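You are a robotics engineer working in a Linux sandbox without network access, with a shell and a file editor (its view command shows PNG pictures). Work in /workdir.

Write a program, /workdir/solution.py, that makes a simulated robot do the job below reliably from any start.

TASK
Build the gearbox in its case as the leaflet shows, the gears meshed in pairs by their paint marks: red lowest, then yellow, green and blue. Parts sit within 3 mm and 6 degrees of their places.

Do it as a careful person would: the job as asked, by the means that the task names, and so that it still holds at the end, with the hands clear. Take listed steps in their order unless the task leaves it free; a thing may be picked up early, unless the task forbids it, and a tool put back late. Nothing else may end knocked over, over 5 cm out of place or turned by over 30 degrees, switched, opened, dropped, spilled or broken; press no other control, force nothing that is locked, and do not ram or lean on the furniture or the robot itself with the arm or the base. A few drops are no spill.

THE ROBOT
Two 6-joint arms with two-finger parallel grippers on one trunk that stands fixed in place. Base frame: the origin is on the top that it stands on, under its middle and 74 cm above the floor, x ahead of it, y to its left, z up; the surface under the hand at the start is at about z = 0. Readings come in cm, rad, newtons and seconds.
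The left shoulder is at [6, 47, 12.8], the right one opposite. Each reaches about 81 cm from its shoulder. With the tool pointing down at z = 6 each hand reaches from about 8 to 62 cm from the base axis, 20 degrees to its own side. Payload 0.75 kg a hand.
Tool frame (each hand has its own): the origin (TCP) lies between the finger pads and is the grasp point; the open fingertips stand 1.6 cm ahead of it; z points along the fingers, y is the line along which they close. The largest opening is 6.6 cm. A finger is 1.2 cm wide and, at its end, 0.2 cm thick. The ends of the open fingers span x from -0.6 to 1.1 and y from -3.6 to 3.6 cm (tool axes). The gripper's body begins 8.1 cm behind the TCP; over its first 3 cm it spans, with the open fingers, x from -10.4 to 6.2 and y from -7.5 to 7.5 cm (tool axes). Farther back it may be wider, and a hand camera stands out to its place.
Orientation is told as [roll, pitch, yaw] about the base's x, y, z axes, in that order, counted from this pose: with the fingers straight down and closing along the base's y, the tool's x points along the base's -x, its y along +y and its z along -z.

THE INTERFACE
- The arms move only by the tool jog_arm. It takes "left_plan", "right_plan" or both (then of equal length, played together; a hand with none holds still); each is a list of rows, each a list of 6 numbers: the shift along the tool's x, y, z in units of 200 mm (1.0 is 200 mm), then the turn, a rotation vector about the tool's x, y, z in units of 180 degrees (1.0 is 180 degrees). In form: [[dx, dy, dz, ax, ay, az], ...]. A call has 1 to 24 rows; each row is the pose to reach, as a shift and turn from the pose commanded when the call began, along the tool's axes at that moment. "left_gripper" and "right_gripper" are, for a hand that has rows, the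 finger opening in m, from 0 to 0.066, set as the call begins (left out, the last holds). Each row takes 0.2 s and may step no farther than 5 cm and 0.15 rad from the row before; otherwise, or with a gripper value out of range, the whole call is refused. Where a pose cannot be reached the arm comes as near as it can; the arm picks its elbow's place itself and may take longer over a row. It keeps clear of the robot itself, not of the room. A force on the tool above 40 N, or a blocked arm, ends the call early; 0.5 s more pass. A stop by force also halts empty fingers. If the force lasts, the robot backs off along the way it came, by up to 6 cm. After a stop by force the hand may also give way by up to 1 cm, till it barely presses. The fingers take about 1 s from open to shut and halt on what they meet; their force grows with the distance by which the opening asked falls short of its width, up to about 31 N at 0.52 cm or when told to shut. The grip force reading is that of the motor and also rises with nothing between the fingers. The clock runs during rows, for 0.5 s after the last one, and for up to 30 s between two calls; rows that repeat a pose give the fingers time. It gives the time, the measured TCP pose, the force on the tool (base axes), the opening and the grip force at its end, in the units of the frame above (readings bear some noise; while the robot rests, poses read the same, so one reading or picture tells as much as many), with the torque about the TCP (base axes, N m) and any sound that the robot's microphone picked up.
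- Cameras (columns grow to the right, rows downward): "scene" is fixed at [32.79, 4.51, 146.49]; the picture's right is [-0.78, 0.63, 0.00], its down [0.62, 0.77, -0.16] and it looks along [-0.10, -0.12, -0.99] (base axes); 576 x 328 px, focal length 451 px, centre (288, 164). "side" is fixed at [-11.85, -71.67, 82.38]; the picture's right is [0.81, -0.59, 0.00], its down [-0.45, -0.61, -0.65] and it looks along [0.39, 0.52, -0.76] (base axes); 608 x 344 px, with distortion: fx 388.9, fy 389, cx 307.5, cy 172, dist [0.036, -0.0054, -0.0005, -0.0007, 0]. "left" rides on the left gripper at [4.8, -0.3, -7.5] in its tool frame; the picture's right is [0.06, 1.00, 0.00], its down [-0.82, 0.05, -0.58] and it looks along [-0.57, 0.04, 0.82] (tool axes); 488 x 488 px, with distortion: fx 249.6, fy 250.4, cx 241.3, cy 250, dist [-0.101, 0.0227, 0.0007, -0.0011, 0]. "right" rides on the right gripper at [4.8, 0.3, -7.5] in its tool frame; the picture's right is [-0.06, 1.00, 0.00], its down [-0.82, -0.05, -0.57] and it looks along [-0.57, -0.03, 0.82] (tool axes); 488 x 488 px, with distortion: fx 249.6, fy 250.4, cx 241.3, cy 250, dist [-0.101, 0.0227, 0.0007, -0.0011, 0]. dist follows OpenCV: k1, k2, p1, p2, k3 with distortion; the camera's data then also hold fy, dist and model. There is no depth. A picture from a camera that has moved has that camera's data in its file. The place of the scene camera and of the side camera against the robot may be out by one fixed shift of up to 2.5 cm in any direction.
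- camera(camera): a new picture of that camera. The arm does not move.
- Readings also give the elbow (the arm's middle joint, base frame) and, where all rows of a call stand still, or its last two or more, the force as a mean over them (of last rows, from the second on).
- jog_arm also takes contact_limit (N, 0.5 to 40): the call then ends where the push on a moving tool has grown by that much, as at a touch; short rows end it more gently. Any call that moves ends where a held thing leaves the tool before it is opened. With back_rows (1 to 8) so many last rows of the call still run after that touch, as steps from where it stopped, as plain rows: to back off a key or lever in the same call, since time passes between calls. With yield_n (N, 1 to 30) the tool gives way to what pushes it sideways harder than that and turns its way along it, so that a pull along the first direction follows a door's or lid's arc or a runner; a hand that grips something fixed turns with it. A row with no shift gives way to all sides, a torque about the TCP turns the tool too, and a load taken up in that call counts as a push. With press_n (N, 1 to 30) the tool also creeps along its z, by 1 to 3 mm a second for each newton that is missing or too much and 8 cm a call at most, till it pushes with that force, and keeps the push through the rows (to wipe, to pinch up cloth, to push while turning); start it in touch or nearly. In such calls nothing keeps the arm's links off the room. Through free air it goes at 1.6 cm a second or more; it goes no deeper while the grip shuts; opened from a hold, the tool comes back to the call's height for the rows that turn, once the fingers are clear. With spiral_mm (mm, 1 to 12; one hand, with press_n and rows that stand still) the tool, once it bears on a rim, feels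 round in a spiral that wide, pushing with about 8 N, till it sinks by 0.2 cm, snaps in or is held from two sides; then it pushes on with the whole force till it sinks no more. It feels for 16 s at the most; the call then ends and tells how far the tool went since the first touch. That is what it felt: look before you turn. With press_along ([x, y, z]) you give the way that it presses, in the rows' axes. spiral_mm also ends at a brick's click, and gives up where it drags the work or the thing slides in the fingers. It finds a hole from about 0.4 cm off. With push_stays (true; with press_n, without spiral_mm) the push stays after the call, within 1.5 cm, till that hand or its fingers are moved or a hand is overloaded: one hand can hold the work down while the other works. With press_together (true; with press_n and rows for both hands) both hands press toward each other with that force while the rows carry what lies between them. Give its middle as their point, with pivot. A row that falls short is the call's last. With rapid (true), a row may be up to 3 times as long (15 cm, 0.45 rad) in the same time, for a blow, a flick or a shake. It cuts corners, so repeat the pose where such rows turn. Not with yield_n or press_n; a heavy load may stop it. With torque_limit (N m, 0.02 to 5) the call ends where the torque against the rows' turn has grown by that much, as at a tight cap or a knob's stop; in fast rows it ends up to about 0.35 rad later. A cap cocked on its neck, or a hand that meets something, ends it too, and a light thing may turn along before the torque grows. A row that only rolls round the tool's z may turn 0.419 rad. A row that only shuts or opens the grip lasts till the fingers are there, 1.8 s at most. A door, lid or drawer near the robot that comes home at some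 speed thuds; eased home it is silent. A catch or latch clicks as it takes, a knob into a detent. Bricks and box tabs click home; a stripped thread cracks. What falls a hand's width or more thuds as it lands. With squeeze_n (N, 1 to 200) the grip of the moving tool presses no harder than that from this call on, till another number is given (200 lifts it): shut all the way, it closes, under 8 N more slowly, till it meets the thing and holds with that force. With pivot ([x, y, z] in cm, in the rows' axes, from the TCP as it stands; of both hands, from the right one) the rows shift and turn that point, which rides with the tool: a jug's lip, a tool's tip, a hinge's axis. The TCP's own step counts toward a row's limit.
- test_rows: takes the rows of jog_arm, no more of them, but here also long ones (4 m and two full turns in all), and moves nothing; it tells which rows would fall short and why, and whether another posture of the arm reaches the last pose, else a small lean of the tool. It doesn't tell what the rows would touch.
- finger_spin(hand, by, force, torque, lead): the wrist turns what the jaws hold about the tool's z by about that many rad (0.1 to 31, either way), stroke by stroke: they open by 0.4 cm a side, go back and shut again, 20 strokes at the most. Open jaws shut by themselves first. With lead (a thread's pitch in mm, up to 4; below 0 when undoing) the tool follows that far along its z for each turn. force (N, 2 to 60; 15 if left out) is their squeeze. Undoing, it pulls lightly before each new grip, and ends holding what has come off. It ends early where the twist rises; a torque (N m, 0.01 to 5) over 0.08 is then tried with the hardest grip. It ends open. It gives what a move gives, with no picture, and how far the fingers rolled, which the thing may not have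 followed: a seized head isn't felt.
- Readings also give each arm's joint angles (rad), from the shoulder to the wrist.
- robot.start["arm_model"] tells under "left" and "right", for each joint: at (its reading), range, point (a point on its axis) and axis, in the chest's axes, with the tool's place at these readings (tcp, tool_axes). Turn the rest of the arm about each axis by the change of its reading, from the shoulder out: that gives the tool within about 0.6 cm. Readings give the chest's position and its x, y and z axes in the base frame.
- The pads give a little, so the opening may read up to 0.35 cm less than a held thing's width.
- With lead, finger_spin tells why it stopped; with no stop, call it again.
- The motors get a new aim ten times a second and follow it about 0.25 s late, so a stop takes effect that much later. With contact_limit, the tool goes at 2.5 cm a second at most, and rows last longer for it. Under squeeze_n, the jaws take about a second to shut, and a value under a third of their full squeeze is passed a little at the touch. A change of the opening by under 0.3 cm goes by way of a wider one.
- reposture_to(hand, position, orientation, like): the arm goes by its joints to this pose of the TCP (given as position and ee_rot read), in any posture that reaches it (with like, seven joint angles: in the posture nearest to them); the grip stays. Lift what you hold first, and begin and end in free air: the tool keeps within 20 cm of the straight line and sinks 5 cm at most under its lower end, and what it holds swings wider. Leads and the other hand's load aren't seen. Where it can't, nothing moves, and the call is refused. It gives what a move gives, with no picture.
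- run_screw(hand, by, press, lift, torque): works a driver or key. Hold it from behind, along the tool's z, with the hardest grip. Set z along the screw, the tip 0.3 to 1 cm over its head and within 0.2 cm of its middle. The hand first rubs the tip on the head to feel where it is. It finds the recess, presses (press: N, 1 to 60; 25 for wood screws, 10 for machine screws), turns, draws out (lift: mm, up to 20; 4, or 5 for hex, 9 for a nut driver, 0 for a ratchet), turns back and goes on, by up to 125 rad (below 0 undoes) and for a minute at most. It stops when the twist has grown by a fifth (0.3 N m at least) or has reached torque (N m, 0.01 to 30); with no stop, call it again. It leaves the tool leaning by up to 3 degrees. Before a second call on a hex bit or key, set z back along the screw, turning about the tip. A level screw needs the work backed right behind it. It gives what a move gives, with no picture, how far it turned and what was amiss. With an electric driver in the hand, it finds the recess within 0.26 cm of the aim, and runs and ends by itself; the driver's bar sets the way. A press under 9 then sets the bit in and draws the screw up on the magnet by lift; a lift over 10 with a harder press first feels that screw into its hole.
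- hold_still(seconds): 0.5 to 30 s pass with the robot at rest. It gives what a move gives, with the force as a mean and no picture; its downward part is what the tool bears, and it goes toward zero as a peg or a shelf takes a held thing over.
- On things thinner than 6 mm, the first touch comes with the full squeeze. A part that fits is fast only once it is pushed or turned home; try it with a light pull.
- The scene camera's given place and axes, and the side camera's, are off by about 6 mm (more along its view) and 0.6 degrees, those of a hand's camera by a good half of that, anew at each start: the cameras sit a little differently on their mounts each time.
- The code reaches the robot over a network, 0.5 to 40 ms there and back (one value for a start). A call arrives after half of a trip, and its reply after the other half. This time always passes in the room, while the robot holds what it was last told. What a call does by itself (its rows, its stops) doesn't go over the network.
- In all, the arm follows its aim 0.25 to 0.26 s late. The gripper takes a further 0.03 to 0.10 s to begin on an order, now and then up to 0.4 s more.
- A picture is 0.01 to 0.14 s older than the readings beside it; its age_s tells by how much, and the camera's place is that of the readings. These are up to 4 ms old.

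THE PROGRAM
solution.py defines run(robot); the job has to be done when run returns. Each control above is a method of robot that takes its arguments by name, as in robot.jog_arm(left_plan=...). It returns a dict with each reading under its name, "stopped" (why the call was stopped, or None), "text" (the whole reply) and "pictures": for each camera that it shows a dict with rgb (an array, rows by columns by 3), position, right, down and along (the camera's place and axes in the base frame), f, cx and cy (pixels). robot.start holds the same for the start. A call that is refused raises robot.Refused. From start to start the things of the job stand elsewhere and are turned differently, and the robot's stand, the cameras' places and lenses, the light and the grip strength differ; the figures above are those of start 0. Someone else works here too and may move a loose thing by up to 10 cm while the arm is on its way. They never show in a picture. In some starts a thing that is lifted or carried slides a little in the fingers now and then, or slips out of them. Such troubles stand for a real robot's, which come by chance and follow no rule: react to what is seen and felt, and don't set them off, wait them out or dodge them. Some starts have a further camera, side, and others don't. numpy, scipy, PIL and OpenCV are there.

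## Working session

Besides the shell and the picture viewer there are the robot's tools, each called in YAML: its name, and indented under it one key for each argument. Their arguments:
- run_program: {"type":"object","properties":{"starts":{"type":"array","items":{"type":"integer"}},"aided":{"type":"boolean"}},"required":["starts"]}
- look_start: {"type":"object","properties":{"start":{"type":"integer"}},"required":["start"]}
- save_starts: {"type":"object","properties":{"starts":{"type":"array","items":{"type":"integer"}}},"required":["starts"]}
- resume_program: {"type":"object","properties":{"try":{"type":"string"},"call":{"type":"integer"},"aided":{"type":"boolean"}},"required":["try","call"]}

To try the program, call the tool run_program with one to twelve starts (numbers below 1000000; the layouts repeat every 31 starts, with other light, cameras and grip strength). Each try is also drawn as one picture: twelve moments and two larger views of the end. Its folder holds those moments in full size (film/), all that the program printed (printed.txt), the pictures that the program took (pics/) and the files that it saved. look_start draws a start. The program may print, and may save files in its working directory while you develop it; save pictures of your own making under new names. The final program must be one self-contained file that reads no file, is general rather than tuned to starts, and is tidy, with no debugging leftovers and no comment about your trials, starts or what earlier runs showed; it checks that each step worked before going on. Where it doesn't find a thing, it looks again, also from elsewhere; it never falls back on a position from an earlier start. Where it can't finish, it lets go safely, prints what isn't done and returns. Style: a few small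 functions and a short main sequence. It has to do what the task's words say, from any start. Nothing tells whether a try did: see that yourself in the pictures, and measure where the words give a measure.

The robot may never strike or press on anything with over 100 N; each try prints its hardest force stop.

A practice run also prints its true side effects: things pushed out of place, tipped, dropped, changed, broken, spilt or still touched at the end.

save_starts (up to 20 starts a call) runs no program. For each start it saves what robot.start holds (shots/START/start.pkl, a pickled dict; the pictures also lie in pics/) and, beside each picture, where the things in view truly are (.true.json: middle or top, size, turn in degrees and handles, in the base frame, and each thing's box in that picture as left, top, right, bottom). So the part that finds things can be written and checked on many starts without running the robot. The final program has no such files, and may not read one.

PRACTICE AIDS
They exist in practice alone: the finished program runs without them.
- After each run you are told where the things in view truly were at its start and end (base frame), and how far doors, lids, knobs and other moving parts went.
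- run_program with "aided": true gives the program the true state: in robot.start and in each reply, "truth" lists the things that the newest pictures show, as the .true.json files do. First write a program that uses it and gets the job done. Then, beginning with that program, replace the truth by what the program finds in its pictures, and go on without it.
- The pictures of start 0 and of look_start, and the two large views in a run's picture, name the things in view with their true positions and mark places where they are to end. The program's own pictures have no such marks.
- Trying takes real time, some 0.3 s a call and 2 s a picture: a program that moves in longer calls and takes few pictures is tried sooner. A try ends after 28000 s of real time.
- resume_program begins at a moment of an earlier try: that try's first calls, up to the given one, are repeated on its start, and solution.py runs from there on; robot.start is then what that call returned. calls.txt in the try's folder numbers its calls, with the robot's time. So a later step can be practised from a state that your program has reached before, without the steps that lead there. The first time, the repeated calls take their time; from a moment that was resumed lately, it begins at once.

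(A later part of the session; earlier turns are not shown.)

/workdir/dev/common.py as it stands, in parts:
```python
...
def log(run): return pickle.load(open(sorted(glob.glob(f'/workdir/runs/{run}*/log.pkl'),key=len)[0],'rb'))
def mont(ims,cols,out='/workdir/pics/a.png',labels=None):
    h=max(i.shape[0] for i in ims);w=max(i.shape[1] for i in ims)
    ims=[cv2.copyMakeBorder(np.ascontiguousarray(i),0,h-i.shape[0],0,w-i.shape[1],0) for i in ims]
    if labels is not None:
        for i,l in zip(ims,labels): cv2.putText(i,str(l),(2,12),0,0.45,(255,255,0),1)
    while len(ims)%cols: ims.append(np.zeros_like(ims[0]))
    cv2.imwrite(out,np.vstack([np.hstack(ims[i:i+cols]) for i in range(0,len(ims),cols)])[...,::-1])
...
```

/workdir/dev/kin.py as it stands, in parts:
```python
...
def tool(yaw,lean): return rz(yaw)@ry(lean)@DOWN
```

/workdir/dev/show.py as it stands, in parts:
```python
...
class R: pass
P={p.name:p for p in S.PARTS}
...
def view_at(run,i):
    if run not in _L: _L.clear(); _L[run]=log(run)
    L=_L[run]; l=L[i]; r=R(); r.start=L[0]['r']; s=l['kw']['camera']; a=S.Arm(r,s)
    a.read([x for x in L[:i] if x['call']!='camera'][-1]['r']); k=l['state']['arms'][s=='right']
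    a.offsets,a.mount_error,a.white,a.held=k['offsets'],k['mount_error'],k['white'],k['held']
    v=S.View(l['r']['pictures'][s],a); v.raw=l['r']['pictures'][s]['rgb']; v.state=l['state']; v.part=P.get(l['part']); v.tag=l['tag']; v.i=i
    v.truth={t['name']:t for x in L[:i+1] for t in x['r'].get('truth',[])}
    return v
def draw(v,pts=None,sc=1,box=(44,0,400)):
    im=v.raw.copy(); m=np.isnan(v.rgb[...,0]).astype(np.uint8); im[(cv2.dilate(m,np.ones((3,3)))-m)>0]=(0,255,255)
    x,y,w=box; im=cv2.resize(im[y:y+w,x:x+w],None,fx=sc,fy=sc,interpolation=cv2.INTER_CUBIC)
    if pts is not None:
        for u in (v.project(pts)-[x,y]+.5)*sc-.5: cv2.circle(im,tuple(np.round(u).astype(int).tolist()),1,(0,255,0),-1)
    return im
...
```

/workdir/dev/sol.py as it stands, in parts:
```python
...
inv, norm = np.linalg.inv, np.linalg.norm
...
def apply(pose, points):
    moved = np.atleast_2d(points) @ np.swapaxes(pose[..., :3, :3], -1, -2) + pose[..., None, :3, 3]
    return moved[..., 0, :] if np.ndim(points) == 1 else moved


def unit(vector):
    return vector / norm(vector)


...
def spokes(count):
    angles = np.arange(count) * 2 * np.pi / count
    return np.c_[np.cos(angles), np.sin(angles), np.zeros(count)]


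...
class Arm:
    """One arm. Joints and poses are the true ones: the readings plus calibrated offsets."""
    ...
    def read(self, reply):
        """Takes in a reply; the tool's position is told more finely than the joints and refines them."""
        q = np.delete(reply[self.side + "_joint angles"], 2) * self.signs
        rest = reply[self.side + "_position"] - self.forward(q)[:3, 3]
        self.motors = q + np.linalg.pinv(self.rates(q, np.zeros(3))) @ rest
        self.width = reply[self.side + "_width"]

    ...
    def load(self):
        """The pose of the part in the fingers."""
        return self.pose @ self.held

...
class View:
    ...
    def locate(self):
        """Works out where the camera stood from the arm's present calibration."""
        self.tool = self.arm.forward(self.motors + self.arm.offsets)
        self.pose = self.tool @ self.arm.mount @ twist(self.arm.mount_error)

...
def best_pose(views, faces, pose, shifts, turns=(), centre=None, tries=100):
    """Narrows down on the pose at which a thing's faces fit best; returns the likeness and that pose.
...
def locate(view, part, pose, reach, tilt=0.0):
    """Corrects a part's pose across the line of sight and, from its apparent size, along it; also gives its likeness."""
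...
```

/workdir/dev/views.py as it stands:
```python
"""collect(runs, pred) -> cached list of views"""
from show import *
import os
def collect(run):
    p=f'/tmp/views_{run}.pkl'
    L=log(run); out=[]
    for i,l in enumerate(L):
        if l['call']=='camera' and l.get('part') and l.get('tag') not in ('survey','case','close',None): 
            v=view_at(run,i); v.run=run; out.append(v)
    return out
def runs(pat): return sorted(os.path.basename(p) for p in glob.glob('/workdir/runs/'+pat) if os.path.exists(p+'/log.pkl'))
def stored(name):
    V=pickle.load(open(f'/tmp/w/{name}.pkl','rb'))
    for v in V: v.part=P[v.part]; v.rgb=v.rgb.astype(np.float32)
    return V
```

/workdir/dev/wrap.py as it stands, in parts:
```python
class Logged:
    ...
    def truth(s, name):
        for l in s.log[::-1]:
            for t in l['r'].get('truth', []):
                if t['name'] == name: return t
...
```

```bash
cd /workdir/dev; cat > x16.py <<'EOF'
from views import *
from sol import *
np.set_printoptions(precision=2,suppress=True,linewidth=200)
A=stored('wash'); out=[]
for u,v in zip(A,A[1:]):
    if not(u.tag=='hover' and v.tag=='fit' and v.truth[v.part.name]['tilt']<12): continue
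    p=v.part; t=v.truth[p.name]; b=np.array(v.truth['small ball bearing']['centre']); c=np.round([b[0],b[1]-2.2,0])
    true=apply(v.state['case'],np.array(t['centre'])-c); sight=unit(true-v.pose[:3,3]); side=v.tool[:3,1]; x=np.cross(side,Z)
    pose=v.tool@u.arm.held
    s,q=best_pose([v],p.faces,pose,[0.5*np.cross(side,pose[:3,2]),0.3*side]); s2,q2=locate(v,p,pose,0.5); s3,q3=locate(u,p,u.tool@u.arm.held,0.5); q3=v.tool@inv(u.tool)@q3
    e=[apply(k,0.1*Z)-true for k in (pose,q,q2,q3)]; out.append([k@d for k in e for d in (x,Z)]); print(v.run,p.name[0],np.array(out[-1]),'%.2f %.2f %.2f'%(s,s2,s3),t['tilt'])
out=np.array(out); print(out.mean(0),out.std(0))
EOF
python3 x16.py
```

```text
021_start31 s [-0.05  0.03 -0.07  0.04 -0.19  0.14 -0.12  0.09] 0.90 0.91 0.93 1
021_start31 l [ 0.02  0.01 -0.02  0.01 -0.14  0.21 -0.13  0.17] 0.74 0.75 0.92 0
021_start33 s [ 0.01 -0.05  0.06 -0.05 -0.04  0.04 -0.09  0.08] 0.94 0.94 0.94 1
021_start35 s [-0.06  0.02 -0.02  0.02 -0.12  0.13 -0.09  0.12] 0.94 0.94 0.90 2
021_start35 l [-0.06  0.08 -0.07  0.08 -0.16  0.23 -0.13  0.18] 0.80 0.80 0.94 2
021_start37 s [-0.04  0.02 -0.07  0.02 -0.15  0.15 -0.09  0.09] 0.94 0.94 0.95 2
021_start37 l [-0.13  0.01 -0.1   0.01 -0.13  0.05 -0.17  0.08] 0.90 0.90 0.96 1
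021_start39 s [-0.   -0.   -0.06 -0.   -0.09  0.04 -0.1   0.06] 0.93 0.93 0.95 1
021_start39 l [-0.06  0.01 -0.06  0.01 -0.09  0.03 -0.18  0.11] 0.91 0.91 0.96 1
021_start45 s [-0.12  0.08 -0.16  0.08 -0.16  0.07 -0.13  0.04] 0.85 0.85 0.83 1
021_start45 l [ 0.01 -0.   -0.02 -0.   -0.11  0.14 -0.11  0.13] 0.76 0.76 0.94 1
021_start55 s [ 0.02 -0.02 -0.03 -0.02 -0.11  0.06 -0.1   0.04] 0.95 0.95 0.93 0
021_start55 l [-0.03 -0.01  0.   -0.01 -0.   -0.   -0.15  0.09] 0.92 0.92 0.95 1
021_start57 s [-0.05 -0.04 -0.04 -0.04 -0.16  0.08 -0.1   0.03] 0.96 0.96 0.95 1
021_start57 l [-0.01  0.03 -0.02  0.03  0.04 -0.03 -0.06  0.05] 0.87 0.87 0.93 1
021_start61 s [-0.12  0.05 -0.2   0.05 -0.33  0.25 -0.18  0.06] 0.93 0.94 0.96 1
021_start61 l [-0.12  0.06 -0.06  0.06 -0.08  0.09 -0.13  0.15] 0.80 0.80 0.94 1
022_start33 s [-0.28 -0.01 -0.09 -0.01 -0.15  0.04 -0.15  0.04] 0.94 0.94 0.94 1
022_start33 l [-0.12  0.02  0.01  0.01  0.16 -0.13 -0.13  0.12] 0.70 0.71 0.95 1
022_start34 s [-0.08  0.07 -0.09  0.07 -0.13  0.15 -0.14  0.18] 0.94 0.95 0.95 2
022_start34 l [-0.31  0.15 -0.23  0.14 -0.28  0.17 -0.34  0.12] 0.84 0.84 0.68 2
022_start35 s [-0.31  0.11 -0.13  0.1  -0.17  0.14 -0.14  0.16] 0.88 0.88 0.96 2
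022_start35 l [-0.11  0.07 -0.01  0.07 -0.08  0.19 -0.11  0.23] 0.78 0.78 0.93 0
022_start37 s [ 0.07  0.    0.03  0.   -0.05  0.14 -0.03  0.12] 0.94 0.94 0.95 1
022_start37 l [-0.03  0.01  0.    0.01 -0.05  0.06 -0.12  0.13] 0.88 0.88 0.96 1
022_start40 s [-0.1   0.   -0.15  0.01 -0.19  0.06 -0.16  0.04] 0.93 0.94 0.95 2
022_start40 s [-0.12  0.05 -0.07  0.05 -0.1   0.1  -0.12  0.13] 0.94 0.94 0.94 0
022_start40 l [-0.01  0.07 -0.05  0.07 -0.16  0.23 -0.17  0.22] 0.80 0.81 0.95 1
022_start41 s [-0.19 -0.05 -0.05 -0.05 -0.1   0.02 -0.05 -0.02] 0.95 0.95 0.97 3
022_start41 l [-0.11 -0.01 -0.07 -0.01 -0.2   0.17 -0.17  0.09] 0.83 0.84 0.94 1
022_start42 s [ 0.07  0.05  0.    0.05 -0.12  0.24 -0.09  0.22] 0.93 0.94 0.95 1
022_start42 l [-0.02  0.05 -0.01  0.05 -0.09  0.19 -0.13  0.2 ] 0.75 0.76 0.95 1
022_start43 s [ 0.02  0.01  0.02  0.01 -0.07  0.15 -0.09  0.19] 0.93 0.93 0.96 1
022_start43 l [-0.49  0.07 -0.05  0.06 -0.2   0.22 -0.15  0.15] 0.87 0.87 0.95 1
022_start61 s [-0.07  0.03 -0.11  0.03 -0.16  0.09 -0.14  0.09] 0.94 0.94 0.96 0
022_start61 l [-0.08  0.01 -0.09  0.01 -0.09  0.01 -0.13  0.06] 0.83 0.83 0.94 1
[-0.09  0.03 -0.06  0.03 -0.12  0.11 -0.13  0.11] [0.11 0.04 0.06 0.04 0.08 0.08 0.05 0.06]
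```

```bash
cd /workdir/dev; cat > x17.py <<'EOF'
"""believed foot minus goal during the first stirs of sink, in hand axes; top gear's true offset"""
from views import *
np.set_printoptions(precision=2,suppress=True,linewidth=200)
rows={}; tops=[]
import re
for run in runs(sys.argv[1]+'*'):
    L=log(run); r=R(); r.start=L[0]['r']; arms={s:S.Arm(r,s) for s in('left','right')}
    lines=open(f'/workdir/runs/{run}/out.txt').read().split('\n')
    for a,b in zip(lines,lines[1:]):
        if 'settle' in a and 'sink' in b:
            n=int(re.match(r'\[(\d+)',a)[1]); nx=next((x for x in L[n:] if 'tag' in x),None)
            if not nx or nx['tag'] not in('fit','after'): continue
            st=nx['state']; part=P[nx['part']]; s='left' if 'left_plan' in L[n]['kw'] else 'right'; k=st['arms'][s=='right']; arm=arms[s]; arm.offsets=k['offsets']; arm.held=k['held']; got=[]
            for l in L[n:n+3]:
                arm.read(l['r']); e=arm.load[:3,3]-S.apply(st['case'],[*part.axis,part.entry]); y=arm.pose[:3,1]; rad=S.unit((arm.pose[:3,3]-arm.shoulder)*[1,1,0]); got+=[e@np.cross(y,S.Z),e@y,e[2]]
            rows.setdefault(part.name.split()[-1],[]).append(got)
            if part in S.WASHERS:
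                T={t['name']:t for l in L[:n] for t in l['r'].get('truth',[])}; w='input' if 'small' in part.name else 'output'
                d=np.array(T[f'blue marked {w} gear']['centre'])-T[part.name.split()[0]+' ball bearing']['centre']; tops.append([d@np.cross(y,S.Z),d[:2]@y[:2]])
for k,r in rows.items():
    r=np.array(r); print(k,len(r),'mean',r.mean(0),'std',r.std(0))
print(np.mean(tops,0),np.std(tops,0))
EOF
python3 x17.py '02[12]'
```

```text
bearing 64 mean [-0.    0.02  1.02 -0.03  0.05  0.62 -0.02  0.03  0.33] std [0.08 0.09 0.15 0.1  0.09 0.2  0.1  0.09 0.2 ]
washer 31 mean [-0.    0.01  1.02 -0.02  0.04  0.58 -0.02  0.04  0.28] std [0.04 0.06 0.13 0.08 0.07 0.26 0.08 0.07 0.24]
drum 31 mean [0.03 0.01 1.01 0.07 0.02 0.67 0.05 0.04 0.4 ] std [0.11 0.08 0.34 0.13 0.12 0.21 0.12 0.12 0.24]
plate 15 mean [ 0.    0.01  1.09 -0.02  0.03  0.46 -0.02  0.01  0.06] std [0.06 0.05 0.17 0.09 0.08 0.22 0.07 0.06 0.27]
shaft 22 mean [-0.    0.02  1.01 -0.12  0.02  0.45 -0.07  0.02  0.16] std [0.06 0.05 0.14 0.07 0.06 0.2  0.07 0.05 0.19]
gear 72 mean [ 0.   -0.01  1.03 -0.04  0.03  0.48 -0.03  0.04  0.14] std [0.05 0.05 0.18 0.06 0.08 0.26 0.06 0.06 0.26]
[-0.06 -0.01] [0.09 0.07]
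```

```bash
cd /workdir/dev; cat > x18.py <<'EOF'
"""x18.py RUN name a b: truth of a part, tool position, force per call"""
from views import *
L=log(sys.argv[1]); T={}
for i,l in enumerate(L[:int(sys.argv[4])]):
    T.update({t['name']:t for t in l['r'].get('truth',[])})
    if i<int(sys.argv[3]): continue
    t=T[sys.argv[2]]
    if l['call']!='jog_arm': print(i,'cam',l.get('tag')); continue
    s='left' if 'left_plan' in l['kw'] else 'right'; r=l['r']
    print(i,s,len(l['kw'][s+'_plan']),r[s+'_position'],r[s+'_wrist_force'],r[s+'_width'],t['centre'],t['tilt'],(r['stopped'] or '')[:60])
EOF
python3 x18.py 022_start55 'small ball bearing' 226 236; grep -B8 -A12 "does not reach" ../runs/022_start37/out.txt | cut -c1-160;  grep -h -B3 -A4 "not in the fingers\|left the tool" ../runs/022_start{43,35,34,61,40}/out.txt | grep -v "see\|settle\|sink" | cut -c1-160; python3 show.py 022_start55:228,231,233 022_start55:119,122,125 022_start47:206,209
```

```text
226 left 8 [17.48, 40.05, 2.16] [-0.9, 0.2, 0.7] 4.7 [16.5, 40.2, 0.6] 0 
227 left 8 [17.37, 40.01, 1.93] [-0.9, -0.3, -1.4] 4.7 [16.5, 40.2, 0.6] 0 
228 cam hover
229 left 1 [17.35, 39.99, 1.94] [-1.5, 1.2, -0.3] 3.36 [16.4, 40.1, 0.6] 0 
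230 left 5 [17.32, 40.02, 5.58] [1.5, 0.7, -9.0] 3.36 [16.5, 40.0, 4.1] 49 
231 cam hover
232 left 24 [41.87, 3.45, 11.45] [1.1, -1.2, 2.5] 3.36 [42.1, 3.2, 10.4] 50 
233 left 2 [41.71, 3.55, 9.43] [1.1, -0.7, 2.0] 3.36 [42.0, 3.3, 8.4] 50 
234 cam fit
235 left 2 [41.8, 3.47, 7.74] [1.4, -1.7, 2.2] 3.36 [42.1, 3.2, 6.7] 50 
[147 232s]   settle 3 [0.05 0.03 0.02] T[37.1, 2.8, 6.4] tilt 1 z[5.8, 6.9]
[156 250s]   sink [0.97 0.79 0.54 0.31 0.31 0.34 0.34 0.36] T[37.0, 3.0, 5.1] tilt 12 z[4.0, 6.1]
      see fit 0.88 [-0.48  0.02  0.53] 
      see fit 0.94 [-0.16 -0.    0.07] [-0.01 -0.16  0.  ]
      see fit 0.94 [ 0.01  0.   -0.01] 
      see fit 0.94 [ 0.01  0.   -0.01] [-0.01 -0.01 -0.  ]
      see fit 0.91 [-0.01  0.01 -0.  ] 
      see fit 0.91 [-0.02  0.    0.02] [ 0.01  0.01 -0.  ]
The large ball bearing: the right hand does not reach.
[163 258s]   closed 3.86 T[25.1, -17.0, 8.3] tilt 0 z[7.7, 8.8]
[167 266s]   settle 1 [ 0.01 -0.    0.09] T[22.2, -12.6, 1.7] tilt 1 z[1.2, 2.3]
[173 278s]   sink [1.99 1.56 1.18 1.04 1.01] T[22.2, -12.3, 0.6] tilt 0 z[0.0, 1.1]
[175 280s] plan right lean -0.2 roll -0.6 cost 1.6 home
      see hover 0.97 [0.3  0.02 0.03] 
[180 289s]   settle 1 [0.02 0.03 0.18] T[22.2, -12.3, 0.6] tilt 0 z[0.0, 1.1]
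      see hover 0.94 [0.01 0.   0.01] 
[183 292s]   settle 1 [ 0.01 -0.06 -0.02] T[22.2, -12.3, 0.6] tilt 0 z[0.0, 1.1]
      see hover 0.95 [ 0.03  0.01 -0.05] 
[185 294s]   closed 3.9 T[22.2, -12.3, 0.6] tilt 0 z[0.0, 1.1]
      see hover 0.92 [ 0.02 -0.01  0.04] 
      see hover 0.92 [ 0.04 -0.02  0.01] [ 0.01 -0.01 -0.  ]
[511 796s]   closed 5.28 T[24.6, 29.6, 0.9] tilt 0 z[0.0, 1.7]
The blue marked input gear: it is not in the fingers as it should be.
[523 810s] find big at [23.5  29.82  0.  ] 3 0.84 [21.72 27.44  0.  ] [0. 0. 1.] T[22.6, 27.2, 0.9] tilt 0 z[0.0, 1.7]
[523 810s] plan left lean -0.1 roll 0.7 cost 0.8 home
--
[446 733s]   closed 4.64 T[19.6, -12.9, 0.9] tilt 0 z[0.0, 1.7]
The green marked output gear: it is not in the fingers as it should be.
[459 747s] find gog at [ 19.7  -12.97   0.  ] 3 0.77 [ 21.02 -15.32   0.  ] [0. 0. 1.] T[20.9, -15.4, 0.9] tilt 0 z[0.0, 1.7]
[459 747s] plan right lean -0.1 roll -0.6 cost 1.1 home
--
[539 873s]   closed 5.25 T[3.3, 25.8, 0.9] tilt 0 z[0.0, 1.7]
The blue marked input gear: the left arm was stopped (stopped in row 5 (left hand): the held thing left the tool; the commanded pose is now the measured one).
[551 887s] find big at [ 3.04 26.25  0.  ] 3 0.82 [ 2.45 27.63  0.  ] [0. 0. 1.] T[2.8, 27.8, 0.9] tilt 0 z[0.0, 1.7]
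[551 887s] plan left lean 0.2 roll -2.6 cost 1.2 home
--
[600 971s]   closed 0.0 T[34.2, 26.3, 1.5] tilt 0 z[1.4, 1.6]
The small shaft washer: it is not in the fingers as it should be.
[602 974s]   closed 0.0 T[34.2, 26.3, 1.5] tilt 0 z[1.4, 1.6]
[612 984s] find ssw at [33.54 27.76  0.  ] 3 0.95 [33.87 26.59  1.23] [0. 0. 1.] T[34.2, 26.3, 1.5] tilt 0 z[1.4, 1.6]
[612 984s] plan left lean -0.4 roll 0.6 cost 2.3 home
--
[624 1001s]   closed 0.0 T[35.5, 23.7, 0.6] tilt 0 z[0.5, 0.7]
The small shaft washer: it is not in the fingers as it should be.
[626 1003s]   closed 0.0 T[35.5, 23.7, 0.6] tilt 0 z[0.5, 0.7]
[636 1015s] find ssw at [33.24 27.46  0.  ] 3 0.94 [35.19 23.97  0.4 ] [0. 0. 1.] T[35.5, 23.7, 0.6] tilt 0 z[0.5, 0.7]
[636 1015s] plan left lean -0.3 roll 0.6 cost 2.7 home
--
[349 552s]   closed 4.05 T[16.0, 14.3, 0.9] tilt 0 z[0.0, 1.7]
The yellow marked input gear: the left arm was stopped (stopped in row 8 (left hand): the held thing left the tool; the commanded pose is now the measured one).
[363 566s] find yig at [25.21 10.08  0.  ] 3 0.00 T[22.2, 13.8, 0.9] tilt 0 z[0.0, 1.7]
[372 574s] find yig at [43.47  9.84  4.  ] 3 0.00 T[22.2, 13.8, 0.9] tilt 0 z[0.0, 1.7]
[441 674s] find yig at [22.76 13.84  0.  ] 3 0.86 [22.73 13.79  0.02] [0. 0. 1.] T[22.2, 13.8, 0.9] tilt 0 z[0.0, 1.7]
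[441 674s] stock; off: []
--
[453 690s]   closed 4.05 T[22.2, 13.8, 0.9] tilt 0 z[0.0, 1.7]
The yellow marked input gear: the left arm was stopped (stopped in row 9 (left hand): the held thing left the tool; the commanded pose is now the measured one).
[467 704s] find yig at [33.48  9.66  0.  ] 3 0.85 [32.06 12.97  0.  ] [0. 0. 1.] T[31.6, 13.0, 0.9] tilt 180 z[0.0, 1.7]
[467 704s] plan left lean -0.5 roll 1.2 cost 1.8 home
--
The large shaft washer: it is not in the fingers as it should be.
[721 1117s]   closed 2.72 T[41.9, 7.5, 13.9] tilt 2 z[13.7, 14.0]
The large shaft washer: the right arm was stopped (stopped in row 2 (right hand): the force on the tool passed its limit at 40 N (the readings are from after th
[728 1134s]   closed 2.72 T[13.8, -19.6, 3.1] tilt 2 z[3.0, 3.3]
The large shaft washer: there is no clear way for the arm.
--
[481 786s]   closed 4.65 T[0.9, -15.7, 0.9] tilt 0 z[0.0, 1.7]
The green marked output gear: the right arm was stopped (stopped in row 13 (right hand): the held thing left the tool; the commanded pose is now the measured on
[495 801s] find gog at [  9.74 -20.68   0.  ] 3 0.76 [  9.41 -14.3    0.18] [0. 0. 1.] T[10.0, -14.2, 0.9] tilt 180 z[0.0, 1.7]
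[495 801s] plan right lean -0.1 roll -0.5 cost 0.9 home
--
The small shaft washer: it is not in the fingers as it should be.
[568 962s]   closed 2.55 T[32.0, -3.0, 16.2] tilt 41 z[15.0, 17.4]
[580 984s] plan right lean -0.1 roll -0.5 cost 1.1 home
--
[591 1006s]   closed 0.0 T[16.1, 7.2, 0.1] tilt 0 z[0.0, 0.2]
The small shaft washer: it is not in the fingers as it should be.
[593 1008s]   closed 0.0 T[16.1, 7.2, 0.1] tilt 0 z[0.0, 0.2]
[604 1027s] find ssw at [15.44  6.87  0.  ] 3 0.88 [15.61  7.28  0.08] [0. 0. 1.] T[16.1, 7.2, 0.1] tilt 0 z[0.0, 0.2]
[604 1027s] plan right lean -0.1 roll -0.5 cost 1.1 homeTraceback (most recent call last):
  File "/workdir/dev/show.py", line 25, in <module>
    v=view_at(run,int(i)); ims.append(draw(v)); lab.append(f'{run} {i} {v.tag}')
  File "/workdir/dev/show.py", line 8, in view_at
    L=_L[run]; l=L[i]; r=R(); r.start=L[0]['r']; s=l['kw']['camera']; a=S.Arm(r,s)
                                                   ~~~~~~~^^^^^^^^^^
KeyError: 'camera'
```

```bash
cd /workdir/dev; python3 - <<'EOF'
from views import *
ims=[];lab=[]
for run,a,b,name in (('022_start34',350,363,'yellow marked input gear'),('022_start55',112,125,'small ball bearing'),('022_start47',201,212,'output shaft')):
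    L=log(run)
    for i in range(a,b+1):
        if L[i].get('tag')=='close':
            v=view_at(run,i); c=np.array(v.truth[name]['centre']); ims.append(draw(v,c+1.5*S.spokes(12)+[0,0,6*('shaft' in name)],box=(0,0,488),sc=0.75)); lab.append(f'{run} {i}')
mont(ims,3,labels=lab)
EOF
```

```text
(no output)
```

View /workdir/pics/a.png

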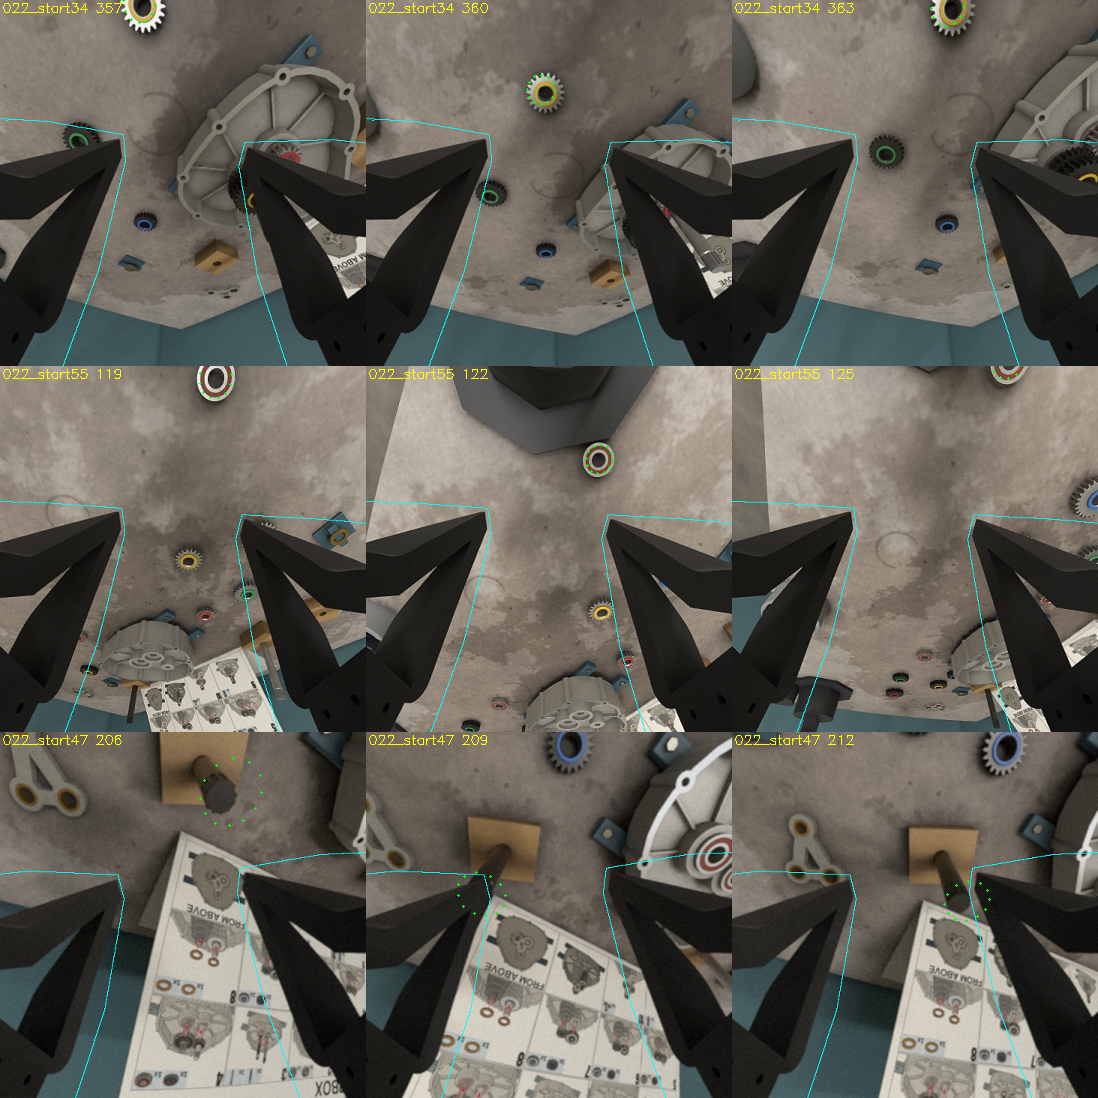

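```bash
cd /workdir/dev; python3 x18.py 022_start47 'output shaft' 197 204; cat slide.py; python3 slide.py 022 0.5 | cut -c1-170 | head -50; grep -h -B1 DONE ../runs/022*/out.txt | grep -v '^--' | paste - - | awk '{for(i=1;i<=NF;i++) if($i=="DONE") k=$(i+1); a[k]=a[k]" "$3} END{for(k in a) print k,a[k]}' | sort
```

```text
197 right 3 [53.82, -20.42, 12.59] [3.0, 0.7, 3.4] 3.89 [53.8, -19.9, 6.4] 0 
198 right 8 [53.62, -20.5, 11.36] [0.7, 0.3, 0.3] 3.89 [53.8, -19.9, 6.4] 0 
199 cam hover
200 right 1 [53.63, -20.49, 11.36] [-0.5, -0.2, 0.2] 1.62 [53.8, -19.8, 6.4] 0 
201 right 6 [53.48, -20.48, 15.15] [0.0, -1.8, -3.6] 0.1 [53.5, -19.9, 6.4] 0 
202 right 1 [53.56, -20.44, 15.26] [4.1, 1.6, 1.3] 0.0 [53.5, -20.0, 6.4] 0 stopped in row 1 (right hand): the held thing left the tool;
203 right 4 [53.66, -20.33, 19.45] [-4.0, -1.3, -3.5] 0.0 [53.5, -20.0, 6.4] 0 
"""slide.py RUNPAT: jumps of the true part pose in the tool frame between calls, and drops"""
from views import *
for run in runs(sys.argv[1]+'*'):
    L=log(run); r=R(); r.start=L[0]['r']; arms={s:S.Arm(r,s) for s in ('left','right')}; T={}; prev=None; hold=False; out=[]; ff=[]; n=0
    for i,l in enumerate(L):
        seen={t['name']:t for t in l['r'].get('truth',[])}; T.update(seen)
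        if 'state' in l: st=l['state']
        if 'begin' in l: part=P[l['begin']]
        if l['call']!='jog_arm': continue
        kw=l['kw']; s='left' if 'left_plan' in kw else 'right'; A=arms[s]; A.read(l['r'])
        if s+'_gripper' in kw: hold=kw[s+'_gripper']==0 and A.width>0.5; prev=None; k0=i; n+=hold
        if not hold or part.name not in seen: continue
        A.offsets=st['arms'][s=='right']['offsets']; t=seen[part.name]; c=S.apply(S.inv(A.pose),np.array(t['centre'])); ff.append(l['r'][s+'_finger_force'])
        rows=len(kw[s+'_plan'])
        if prev is not None and (np.linalg.norm(c-prev[0])>float(sys.argv[2]) or abs(t['tilt']-prev[1])>4) and (len(sys.argv)>3 or rows!=8 or l['r']['stopped']):
            out.append(f"   {i}(+{i-k0}) {part.name[:20]} rows {rows} d {np.round(c-prev[0],1)} tilt {prev[1]}>{t['tilt']} foot {t['foot_top_z'][0]} w {A.width} {(l['r']['stopped'] or '')[11:56]}")
        prev=c,t['tilt']
        if l['r']['stopped'] and 'left the tool' in l['r']['stopped']: hold=False
    print(run,'grip',np.median(ff),'holds',n); print('\n'.join(out[:7]))
022_start33 grip 32.9 holds 16
   162(+23) large ball bearing rows 24 d [ 0.2  0.1 -0. ] tilt 8>2 foot 7.8 w 3.89 
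022_start34 grip 30.9 holds 18
   279(+3) red marked output ge rows 24 d [ 0.4  0.3 -0.3] tilt 0>1 foot 16.2 w 5.88 
   316(+3) yellow marked output rows 24 d [-0.5  0.4  0.3] tilt 1>1 foot 16.7 w 5.27 
   352(+3) yellow marked input  rows 19 d [ 5.  -3.3  8.4] tilt 1>0 foot 0.0 w 0.0 row 8 (left hand): the held thing left the to
   456(+3) yellow marked input  rows 19 d [ 5.9 -1.8 12.3] tilt 1>180 foot 0.0 w 0.0 row 9 (left hand): the held thing left the to
   481(+3) yellow marked input  rows 24 d [-0.3 -0.5  0.2] tilt 179>179 foot 20.7 w 4.05 
   518(+3) green marked input g rows 24 d [-0.5 -0.3 -0. ] tilt 1>2 foot 17.0 w 4.62 
   683(+3) large shaft washer rows 24 d [-0.4  0.4  0.3] tilt 1>2 foot 14.7 w 2.75 
022_start35 grip 32.9 holds 18
   148(+3) large ball bearing rows 24 d [ 0.6 -0.   0. ] tilt 1>1 foot 10.8 w 3.89 
   295(+3) red marked output ge rows 20 d [ 0.1 -0.2  0.7] tilt 1>1 foot 16.3 w 5.86 
   447(+1) green marked output  rows 5 d [ 0.7 -2.6  3.3] tilt 0>2 foot 0.0 w 4.41 
   540(+1) blue marked input ge rows 5 d [ 1.9 -1.1  3.5] tilt 0>0 foot 0.0 w 0.0 row 5 (left hand): the held thing left the to
   569(+3) blue marked input ge rows 24 d [ 0.3 -0.5  0.3] tilt 1>9 foot 25.1 w 5.27 
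   570(+4) blue marked input ge rows 21 d [0.3 0.1 0.1] tilt 9>3 foot 17.3 w 5.27 
   806(+3) bearing plate rows 22 d [-0.5 -0.7  0.1] tilt 1>3 foot 18.4 w 2.79 
022_start36 grip 33.0 holds 1

022_start37 grip 28.0 holds 18
   160(+22) large ball bearing rows 24 d [-0.1  0.2 -0. ] tilt 11>1 foot 8.1 w 3.86 
   205(+20) large ball bearing rows 4 d [ 0.  -0.1  0.1] tilt 9>2 foot 7.6 w 3.86 
   220(+35) large ball bearing rows 24 d [-0.2  0.1 -0. ] tilt 11>3 foot 8.7 w 3.86 
   773(+44) bearing plate rows 3 d [0.  0.  0.1] tilt 13>8 foot 13.7 w 3.28 
   775(+46) bearing plate rows 3 d [-0.  0.  0.] tilt 8>0 foot 18.3 w 3.28 
022_start40 grip 32.9 holds 18
   112(+3) small ball bearing rows 24 d [ 0.5  0.4 -0. ] tilt 1>1 foot 22.5 w 3.38 
   246(+3) red marked input gea rows 24 d [ 0.4  0.4 -0.2] tilt 1>1 foot 17.0 w 3.4 
   290(+3) red marked output ge rows 24 d [-0.2 -0.6 -0.1] tilt 1>1 foot 19.2 w 5.89 
   549(+3) small shaft washer rows 24 d [ 0.2  0.6 -0.2] tilt 1>2 foot 16.7 w 2.55 
   652(+3) large shaft washer rows 23 d [ 0.3 -0.4  0.2] tilt 1>1 foot 16.9 w 2.71 
   696(+3) selector drum rows 24 d [-0.1 -0.8 -0. ] tilt 2>7 foot 9.9 w 3.7 
   697(+4) selector drum rows 7 d [ 0.1 -0.   0. ] tilt 7>1 foot 6.3 w 3.7 
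022_start41 grip 26.9 holds 16
   498(+3) blue marked input ge rows 24 d [-0.6  0.3 -0.2] tilt 1>1 foot 18.8 w 5.26 
022_start42 grip 33.0 holds 16
   128(+21) small ball bearing rows 3 d [-0.1 -0.   0. ] tilt 9>1 foot 6.9 w 3.38 
   144(+37) small ball bearing rows 3 d [0.  0.  0.1] tilt 5>0 foot 7.8 w 3.38 
   160(+53) small ball bearing rows 3 d [0. 0. 0.] tilt 7>0 foot 7.8 w 3.38 
   177(+70) small ball bearing rows 3 d [ 0.1  0.  -0. ] tilt 7>0 foot 7.9 w 3.38 
   595(+3) small shaft washer rows 24 d [-0.5 -0.1 -0. ] tilt 1>1 foot 16.6 w 2.55 
   612(+20) small shaft washer rows 13 d [ 0. -0.  0.] tilt 39>3 foot 17.7 w 2.55 
   658(+17) large shaft washer rows 11 d [-0.  0. -0.] tilt 29>2 foot 16.9 w 2.76 
022_start43 grip 22.9 holds 17
   130(+3) small ball bearing rows 24 d [0.7 1.2 0.1] tilt 0>1 foot 22.4 w 3.39 
   161(+3) large ball bearing rows 24 d [ 0.4 -0.3 -0.2] tilt 1>0 foot 13.5 w 3.87 
   177(+19) large ball bearing rows 3 d [-0. -0.  0.] tilt 8>1 foot 7.7 w 3.87 
   239(+3) input shaft rows 15 d [ 0.4  0.5 -0.1] tilt 1>1 foot 7.7 w 1.43 
   383(+3) yellow marked input  rows 20 d [ 0.6  0.4 -0.1] tilt 1>1 foot 17.1 w 4.05 
big  0.62 0.62 0.7 0.71 0.64 0.7 0.64 0.61 0.63
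bog  0.67 0.67 0.66 0.67 0.65 0.66 0.65 0.64 0.65
bp  0.69 0.74 0.61 0.75 0.68 0.69 0.74
gig  0.62 0.66 0.65 0.64 0.66 0.66 0.63 0.63 0.64
gog  0.6 0.58 0.59 0.63 0.58 0.61 0.57 0.56 0.59
is  0.81 0.74 0.74 0.75 0.73 0.81 0.77 0.73 0.74
lbb  0.97 0.96 0.96 0.88 0.97 0.97 0.95 0.97 0.97 0.95
lsw  0.65 0.61 0.62 0.6 0.63 0.58 0.62
os  0.9 0.82 0.78 0.85 0.77 0.82 0.85 0.87 0.76
rig  0.67 0.69 0.67 0.68 0.68 0.69 0.67 0.66 0.67
rog  0.65 0.65 0.62 0.63 0.63 0.6 0.62 0.61 0.53
sbb  0.95 0.96 0.96 0.96 0.96 0.95 0.96 0.95 0.96 0.95 0.96
sd  0.95 0.84 0.97 0.92 0.87 0.96 0.96
ssw  0.63 0.6 0.6 0.58 0.59 0.61 0.71 0.6 0.58
yig  0.63 0.68 0.67 0.67 0.68 0.67 0.67 0.65 0.67
yog  0.63 0.65 0.59 0.63 0.6 0.61 0.62 0.65 0.57
```

```bash
cd /workdir/runs; for d in 022*; do echo -n "$d: "; awk '/=====/{n=0} / sink /{n++} /DONE/{if(n>1) printf "%s %d, ", $4, n}' $d/out.txt; echo; done; awk '/===== small ball/,/DONE/' 022_start42/out.txt | grep -v "see fit 0.9[5-9]" | cut -c1-170; awk '/===== large ball/,/DONE/' 022_start37/out.txt | tail -32| grep -v "see fit 0.9[0-9]" | cut -c1-170;  awk '/===== bearing plate/,/DONE/' 022_start37/out.txt |  cut -c1-170
```

```text
022_start33: lbb 2, 
022_start34: 
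022_start35: lsw 3, sd 2, 
022_start36: 
022_start37: lbb 5, os 2, is 2, bp 3, 
022_start40: ssw 3, lsw 2, 
022_start41: 
022_start42: sbb 5, ssw 2, 
022_start43: lbb 2, lsw 2, 
022_start47: lbb 3, 
022_start55: 
022_start61: lbb 5, lsw 2, 
[96 127s] ===== small ball bearing T[55.5, 28.9, 0.6] tilt 0 z[0.0, 1.1]
[96 127s] plan left lean -0.3 roll 0.7 cost 2.0 home
      see hover 0.96 [-0.08 -0.12  0.11] 
[102 169s]   settle 1 [ 0.1   0.06 -0.11] T[55.5, 28.9, 0.6] tilt 0 z[0.0, 1.1]
      see hover 0.96 [ 0.03  0.02 -0.02] 
[105 172s]   settle 1 [ 0.1   0.06 -0.06] T[55.5, 28.9, 0.6] tilt 0 z[0.0, 1.1]
      see hover 0.95 [-0.03 -0.   -0.01] 
[107 174s]   closed 3.35 T[55.5, 28.9, 0.6] tilt 0 z[0.0, 1.1]
      see hover 0.92 [-0.04  0.03  0.02] 
      see hover 0.92 [ 0.02  0.03 -0.04] [ 0.   -0.01  0.  ]
[115 187s]   settle 2 [-0.05 -0.03 -0.01] T[31.9, 2.2, 6.3] tilt 0 z[5.7, 6.9]
[124 205s]   sink [1.31 0.84 0.54 0.33 0.32 0.32 0.33 0.33] T[32.0, 2.2, 5.0] tilt 8 z[4.1, 5.8]
      see fit 0.76 [ 0.71  0.01 -0.76] 
      see fit 0.93 [-0.   -0.   -0.06] [-0.    0.15  0.  ]
      see fit 0.94 [-0.01 -0.    0.  ] 
      see fit 0.94 [-0.01 -0.    0.01] [ 0.  0. -0.]
      see fit 0.94 [ 0.02  0.01 -0.01] 
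      see fit 0.94 [ 0.02  0.   -0.02] [-0. -0.  0.]
[131 211s]   settle 1 [ 0.05  0.08 -0.02] T[32.0, 2.3, 6.3] tilt 0 z[5.8, 6.9]
[140 228s]   sink [1.2  0.85 0.46 0.33 0.33 0.34 0.34 0.33] T[32.1, 2.1, 5.1] tilt 7 z[4.3, 5.9]
      see fit 0.89 [-0.66 -0.02  0.45] 
[147 234s]   settle 1 [-0.1  -0.05 -0.06] T[31.8, 2.2, 6.3] tilt 0 z[5.7, 6.8]
[156 252s]   sink [1.27 0.83 0.43 0.38 0.38 0.4  0.37 0.36] T[32.0, 2.0, 5.1] tilt 9 z[4.2, 6.0]
      see fit 0.88 [-0.62  0.    0.5 ] 
      see fit 0.94 [-0.01 -0.    0.02] 
      see fit 0.94 [-0.01 -0.    0.02] [ 0.  0. -0.]
[164 259s]   settle 2 [ 0.04  0.06 -0.1 ] T[32.2, 2.3, 6.2] tilt 1 z[5.7, 6.8]
[173 277s]   sink [1.35 0.92 0.59 0.44 0.43 0.42 0.43 0.44] T[32.0, 1.9, 5.1] tilt 8 z[4.3, 6.0]
      see fit 0.9 [-0.42 -0.    0.43] 
      see fit 0.94 [-0.12  0.    0.07] [-0.   -0.11  0.  ]
      see fit 0.94 [ 0.01  0.   -0.01] 
      see fit 0.94 [ 0.03 -0.   -0.04] [ 0.01 -0.01  0.  ]
      see fit 0.94 [-0. -0.  0.] 
      see fit 0.94 [ 0.02 -0.   -0.02] [-0.01 -0.    0.  ]
[181 285s]   settle 2 [-0.03 -0.06 -0.01] T[31.9, 2.4, 6.3] tilt 0 z[5.7, 6.9]
[189 300s]   sink [1.39 1.08 0.72 0.6  0.45 0.45 0.44] T[32.0, 2.2, 5.1] tilt 1 z[4.5, 5.7]
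      see fit 0.93 [ 0.13  0.01 -0.15] 
      see fit 0.94 [ 0.1   0.01 -0.1 ] [ 0.    0.02 -0.  ]
[193 302s] DONE sbb T[32.0, 2.2, 4.7] tilt 0 z[4.1, 5.2]
      see hover 0.97 [0.3  0.02 0.03] 
[180 289s]   settle 1 [0.02 0.03 0.18] T[22.2, -12.3, 0.6] tilt 0 z[0.0, 1.1]
      see hover 0.94 [0.01 0.   0.01] 
[183 292s]   settle 1 [ 0.01 -0.06 -0.02] T[22.2, -12.3, 0.6] tilt 0 z[0.0, 1.1]
      see hover 0.95 [ 0.03  0.01 -0.05] 
[185 294s]   closed 3.9 T[22.2, -12.3, 0.6] tilt 0 z[0.0, 1.1]
      see hover 0.92 [ 0.02 -0.01  0.04] 
      see hover 0.92 [ 0.04 -0.02  0.01] [ 0.01 -0.01 -0.  ]
[192 305s]   settle 2 [-0.05 -0.01 -0.09] T[37.0, 2.8, 6.2] tilt 1 z[5.6, 6.8]
[201 323s]   sink [0.93 0.42 0.37 0.31 0.31 0.33 0.32 0.33] T[37.0, 3.0, 5.1] tilt 10 z[4.1, 6.1]
      see fit 0.89 [-0.53  0.02  0.47] 
[208 329s]   settle 1 [ 0.09  0.03 -0.2 ] T[37.2, 2.9, 6.0] tilt 3 z[5.3, 6.7]
[216 344s]   sink [1.   0.86 0.45 0.46 0.46 0.46 0.45] T[37.1, 3.0, 5.1] tilt 12 z[4.0, 6.1]
      see fit 0.89 [-0.27 -0.    0.41] 
[225 358s]   settle 2 [-0.06  0.03 -0.01] T[37.0, 2.9, 6.3] tilt 1 z[5.7, 6.9]
[234 376s]   sink [1.01 0.86 0.51 0.49 0.49 0.47 0.42 0.41] T[37.2, 2.9, 5.2] tilt 4 z[4.4, 5.9]
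      see fit 0.88 [0.13 0.16 0.  ] 
[238 378s] DONE lbb T[37.3, 2.8, 5.1] tilt 13 z[4.0, 6.1]
[714 1163s] ===== bearing plate T[11.8, -31.6, 0.5] tilt 0 z[0.0, 0.9]
[714 1163s] plan right lean -0.7 roll -0.4 cost 4.2 home
      see hover 0.83 [-0.07  0.08 -0.03] [0. 0. 0.]
[722 1181s]   settle 2 [ 0.13 -0.01 -0.06] T[11.8, -31.6, 0.5] tilt 0 z[0.0, 0.9]
      see hover 0.77 [ 0.08 -0.02 -0.02] [0. 0. 0.]
[727 1188s]   settle 3 [-0.   -0.    0.06] T[11.8, -31.6, 0.5] tilt 0 z[0.0, 0.9]
      see hover 0.72 [ 0.02 -0.01 -0.01] [0.   0.   0.01]
[729 1189s]   closed 3.28 T[11.8, -31.6, 0.5] tilt 0 z[0.0, 0.9]
      see hover 0.69 [0.09 0.06 0.03] [ 0.  0. -0.]
      see hover 0.69 [-0.08  0.04  0.06] [ 0.01  0.01 -0.01]
      see fit 0.67 [ 0.16  0.04 -0.08] [ 0.   -0.    0.01]
      see fit 0.68 [-0.03  0.04 -0.01] [-0.  0.  0.]
[739 1208s]   settle 4 [-0.07 -0.03 -0.27] T[39.5, 4.5, 16.3] tilt 1 z[15.8, 16.8]
[752 1234s]   sink [3.62 3.19 2.86 2.66 2.36 2.05 1.69 1.18 0.79 0.52 0.24 0.24] T[39.6, 4.7, 13.1] tilt 6 z[12.1, 14.2]
      see fit 0.54 [-0.82  0.51  0.31] [-0.    0.    0.17]
      see fit 0.63 [-0.5  -0.04  0.42] [-0.   -0.09 -0.01]
      see fit 0.75 [ 0.16  0.08 -0.04] [-0.    0.    0.03]
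      see fit 0.75 [ 0.32  0.1  -0.09] [-0.   -0.01  0.04]
      see fit 0.74 [-0.01  0.01 -0.  ] [-0.  0.  0.]
      see fit 0.74 [ 0.11  0.03 -0.05] [ 0.   -0.01  0.01]
[759 1242s]   settle 1 [0.04 0.08 0.22] T[39.7, 5.0, 16.6] tilt 0 z[16.1, 17.1]
[771 1266s]   sink [3.5  3.31 3.   2.8  2.17 1.52 1.15 1.09 1.05 1.03 1.06] T[39.7, 5.0, 14.1] tilt 13 z[12.5, 15.7]
      see fit 0.54 [-1.12  0.48  0.57] [-0.    0.    0.15]
      see fit 0.91 [-0.3   0.07  0.66] [ 0.   -0.19  0.03]
      see fit 0.82 [ 0.75  0.08 -0.39] [-0.01 -0.    0.03]
      see fit 0.87 [ 0.21  0.03 -0.22] [-0.    0.05  0.01]
      see fit 0.79 [-0.01  0.02 -0.  ] [-0.  0.  0.]
      see fit 0.79 [ 0.06  0.04 -0.05] [ 0.01 -0.    0.01]
[778 1273s]   settle 1 [ 0.02  0.06 -0.01] T[39.7, 5.0, 16.4] tilt 0 z[15.9, 16.9]
[787 1290s]   sink [3.15 3.01 2.34 2.13 1.4  0.47 0.2  0.22] T[39.7, 5.0, 12.6] tilt 0 z[12.2, 13.1]
      see fit 0.62 [ 0.05 -0.04 -0.05] [ 0.   -0.   -0.01]
      see fit 0.65 [-0.34 -0.07  0.08] [ 0.01  0.05 -0.02]
      see fit 0.61 [ 0.24 -0.04  0.  ] 
[791 1294s] DONE bp T[39.7, 5.0, 12.6] tilt 2 z[12.0, 13.2]
```

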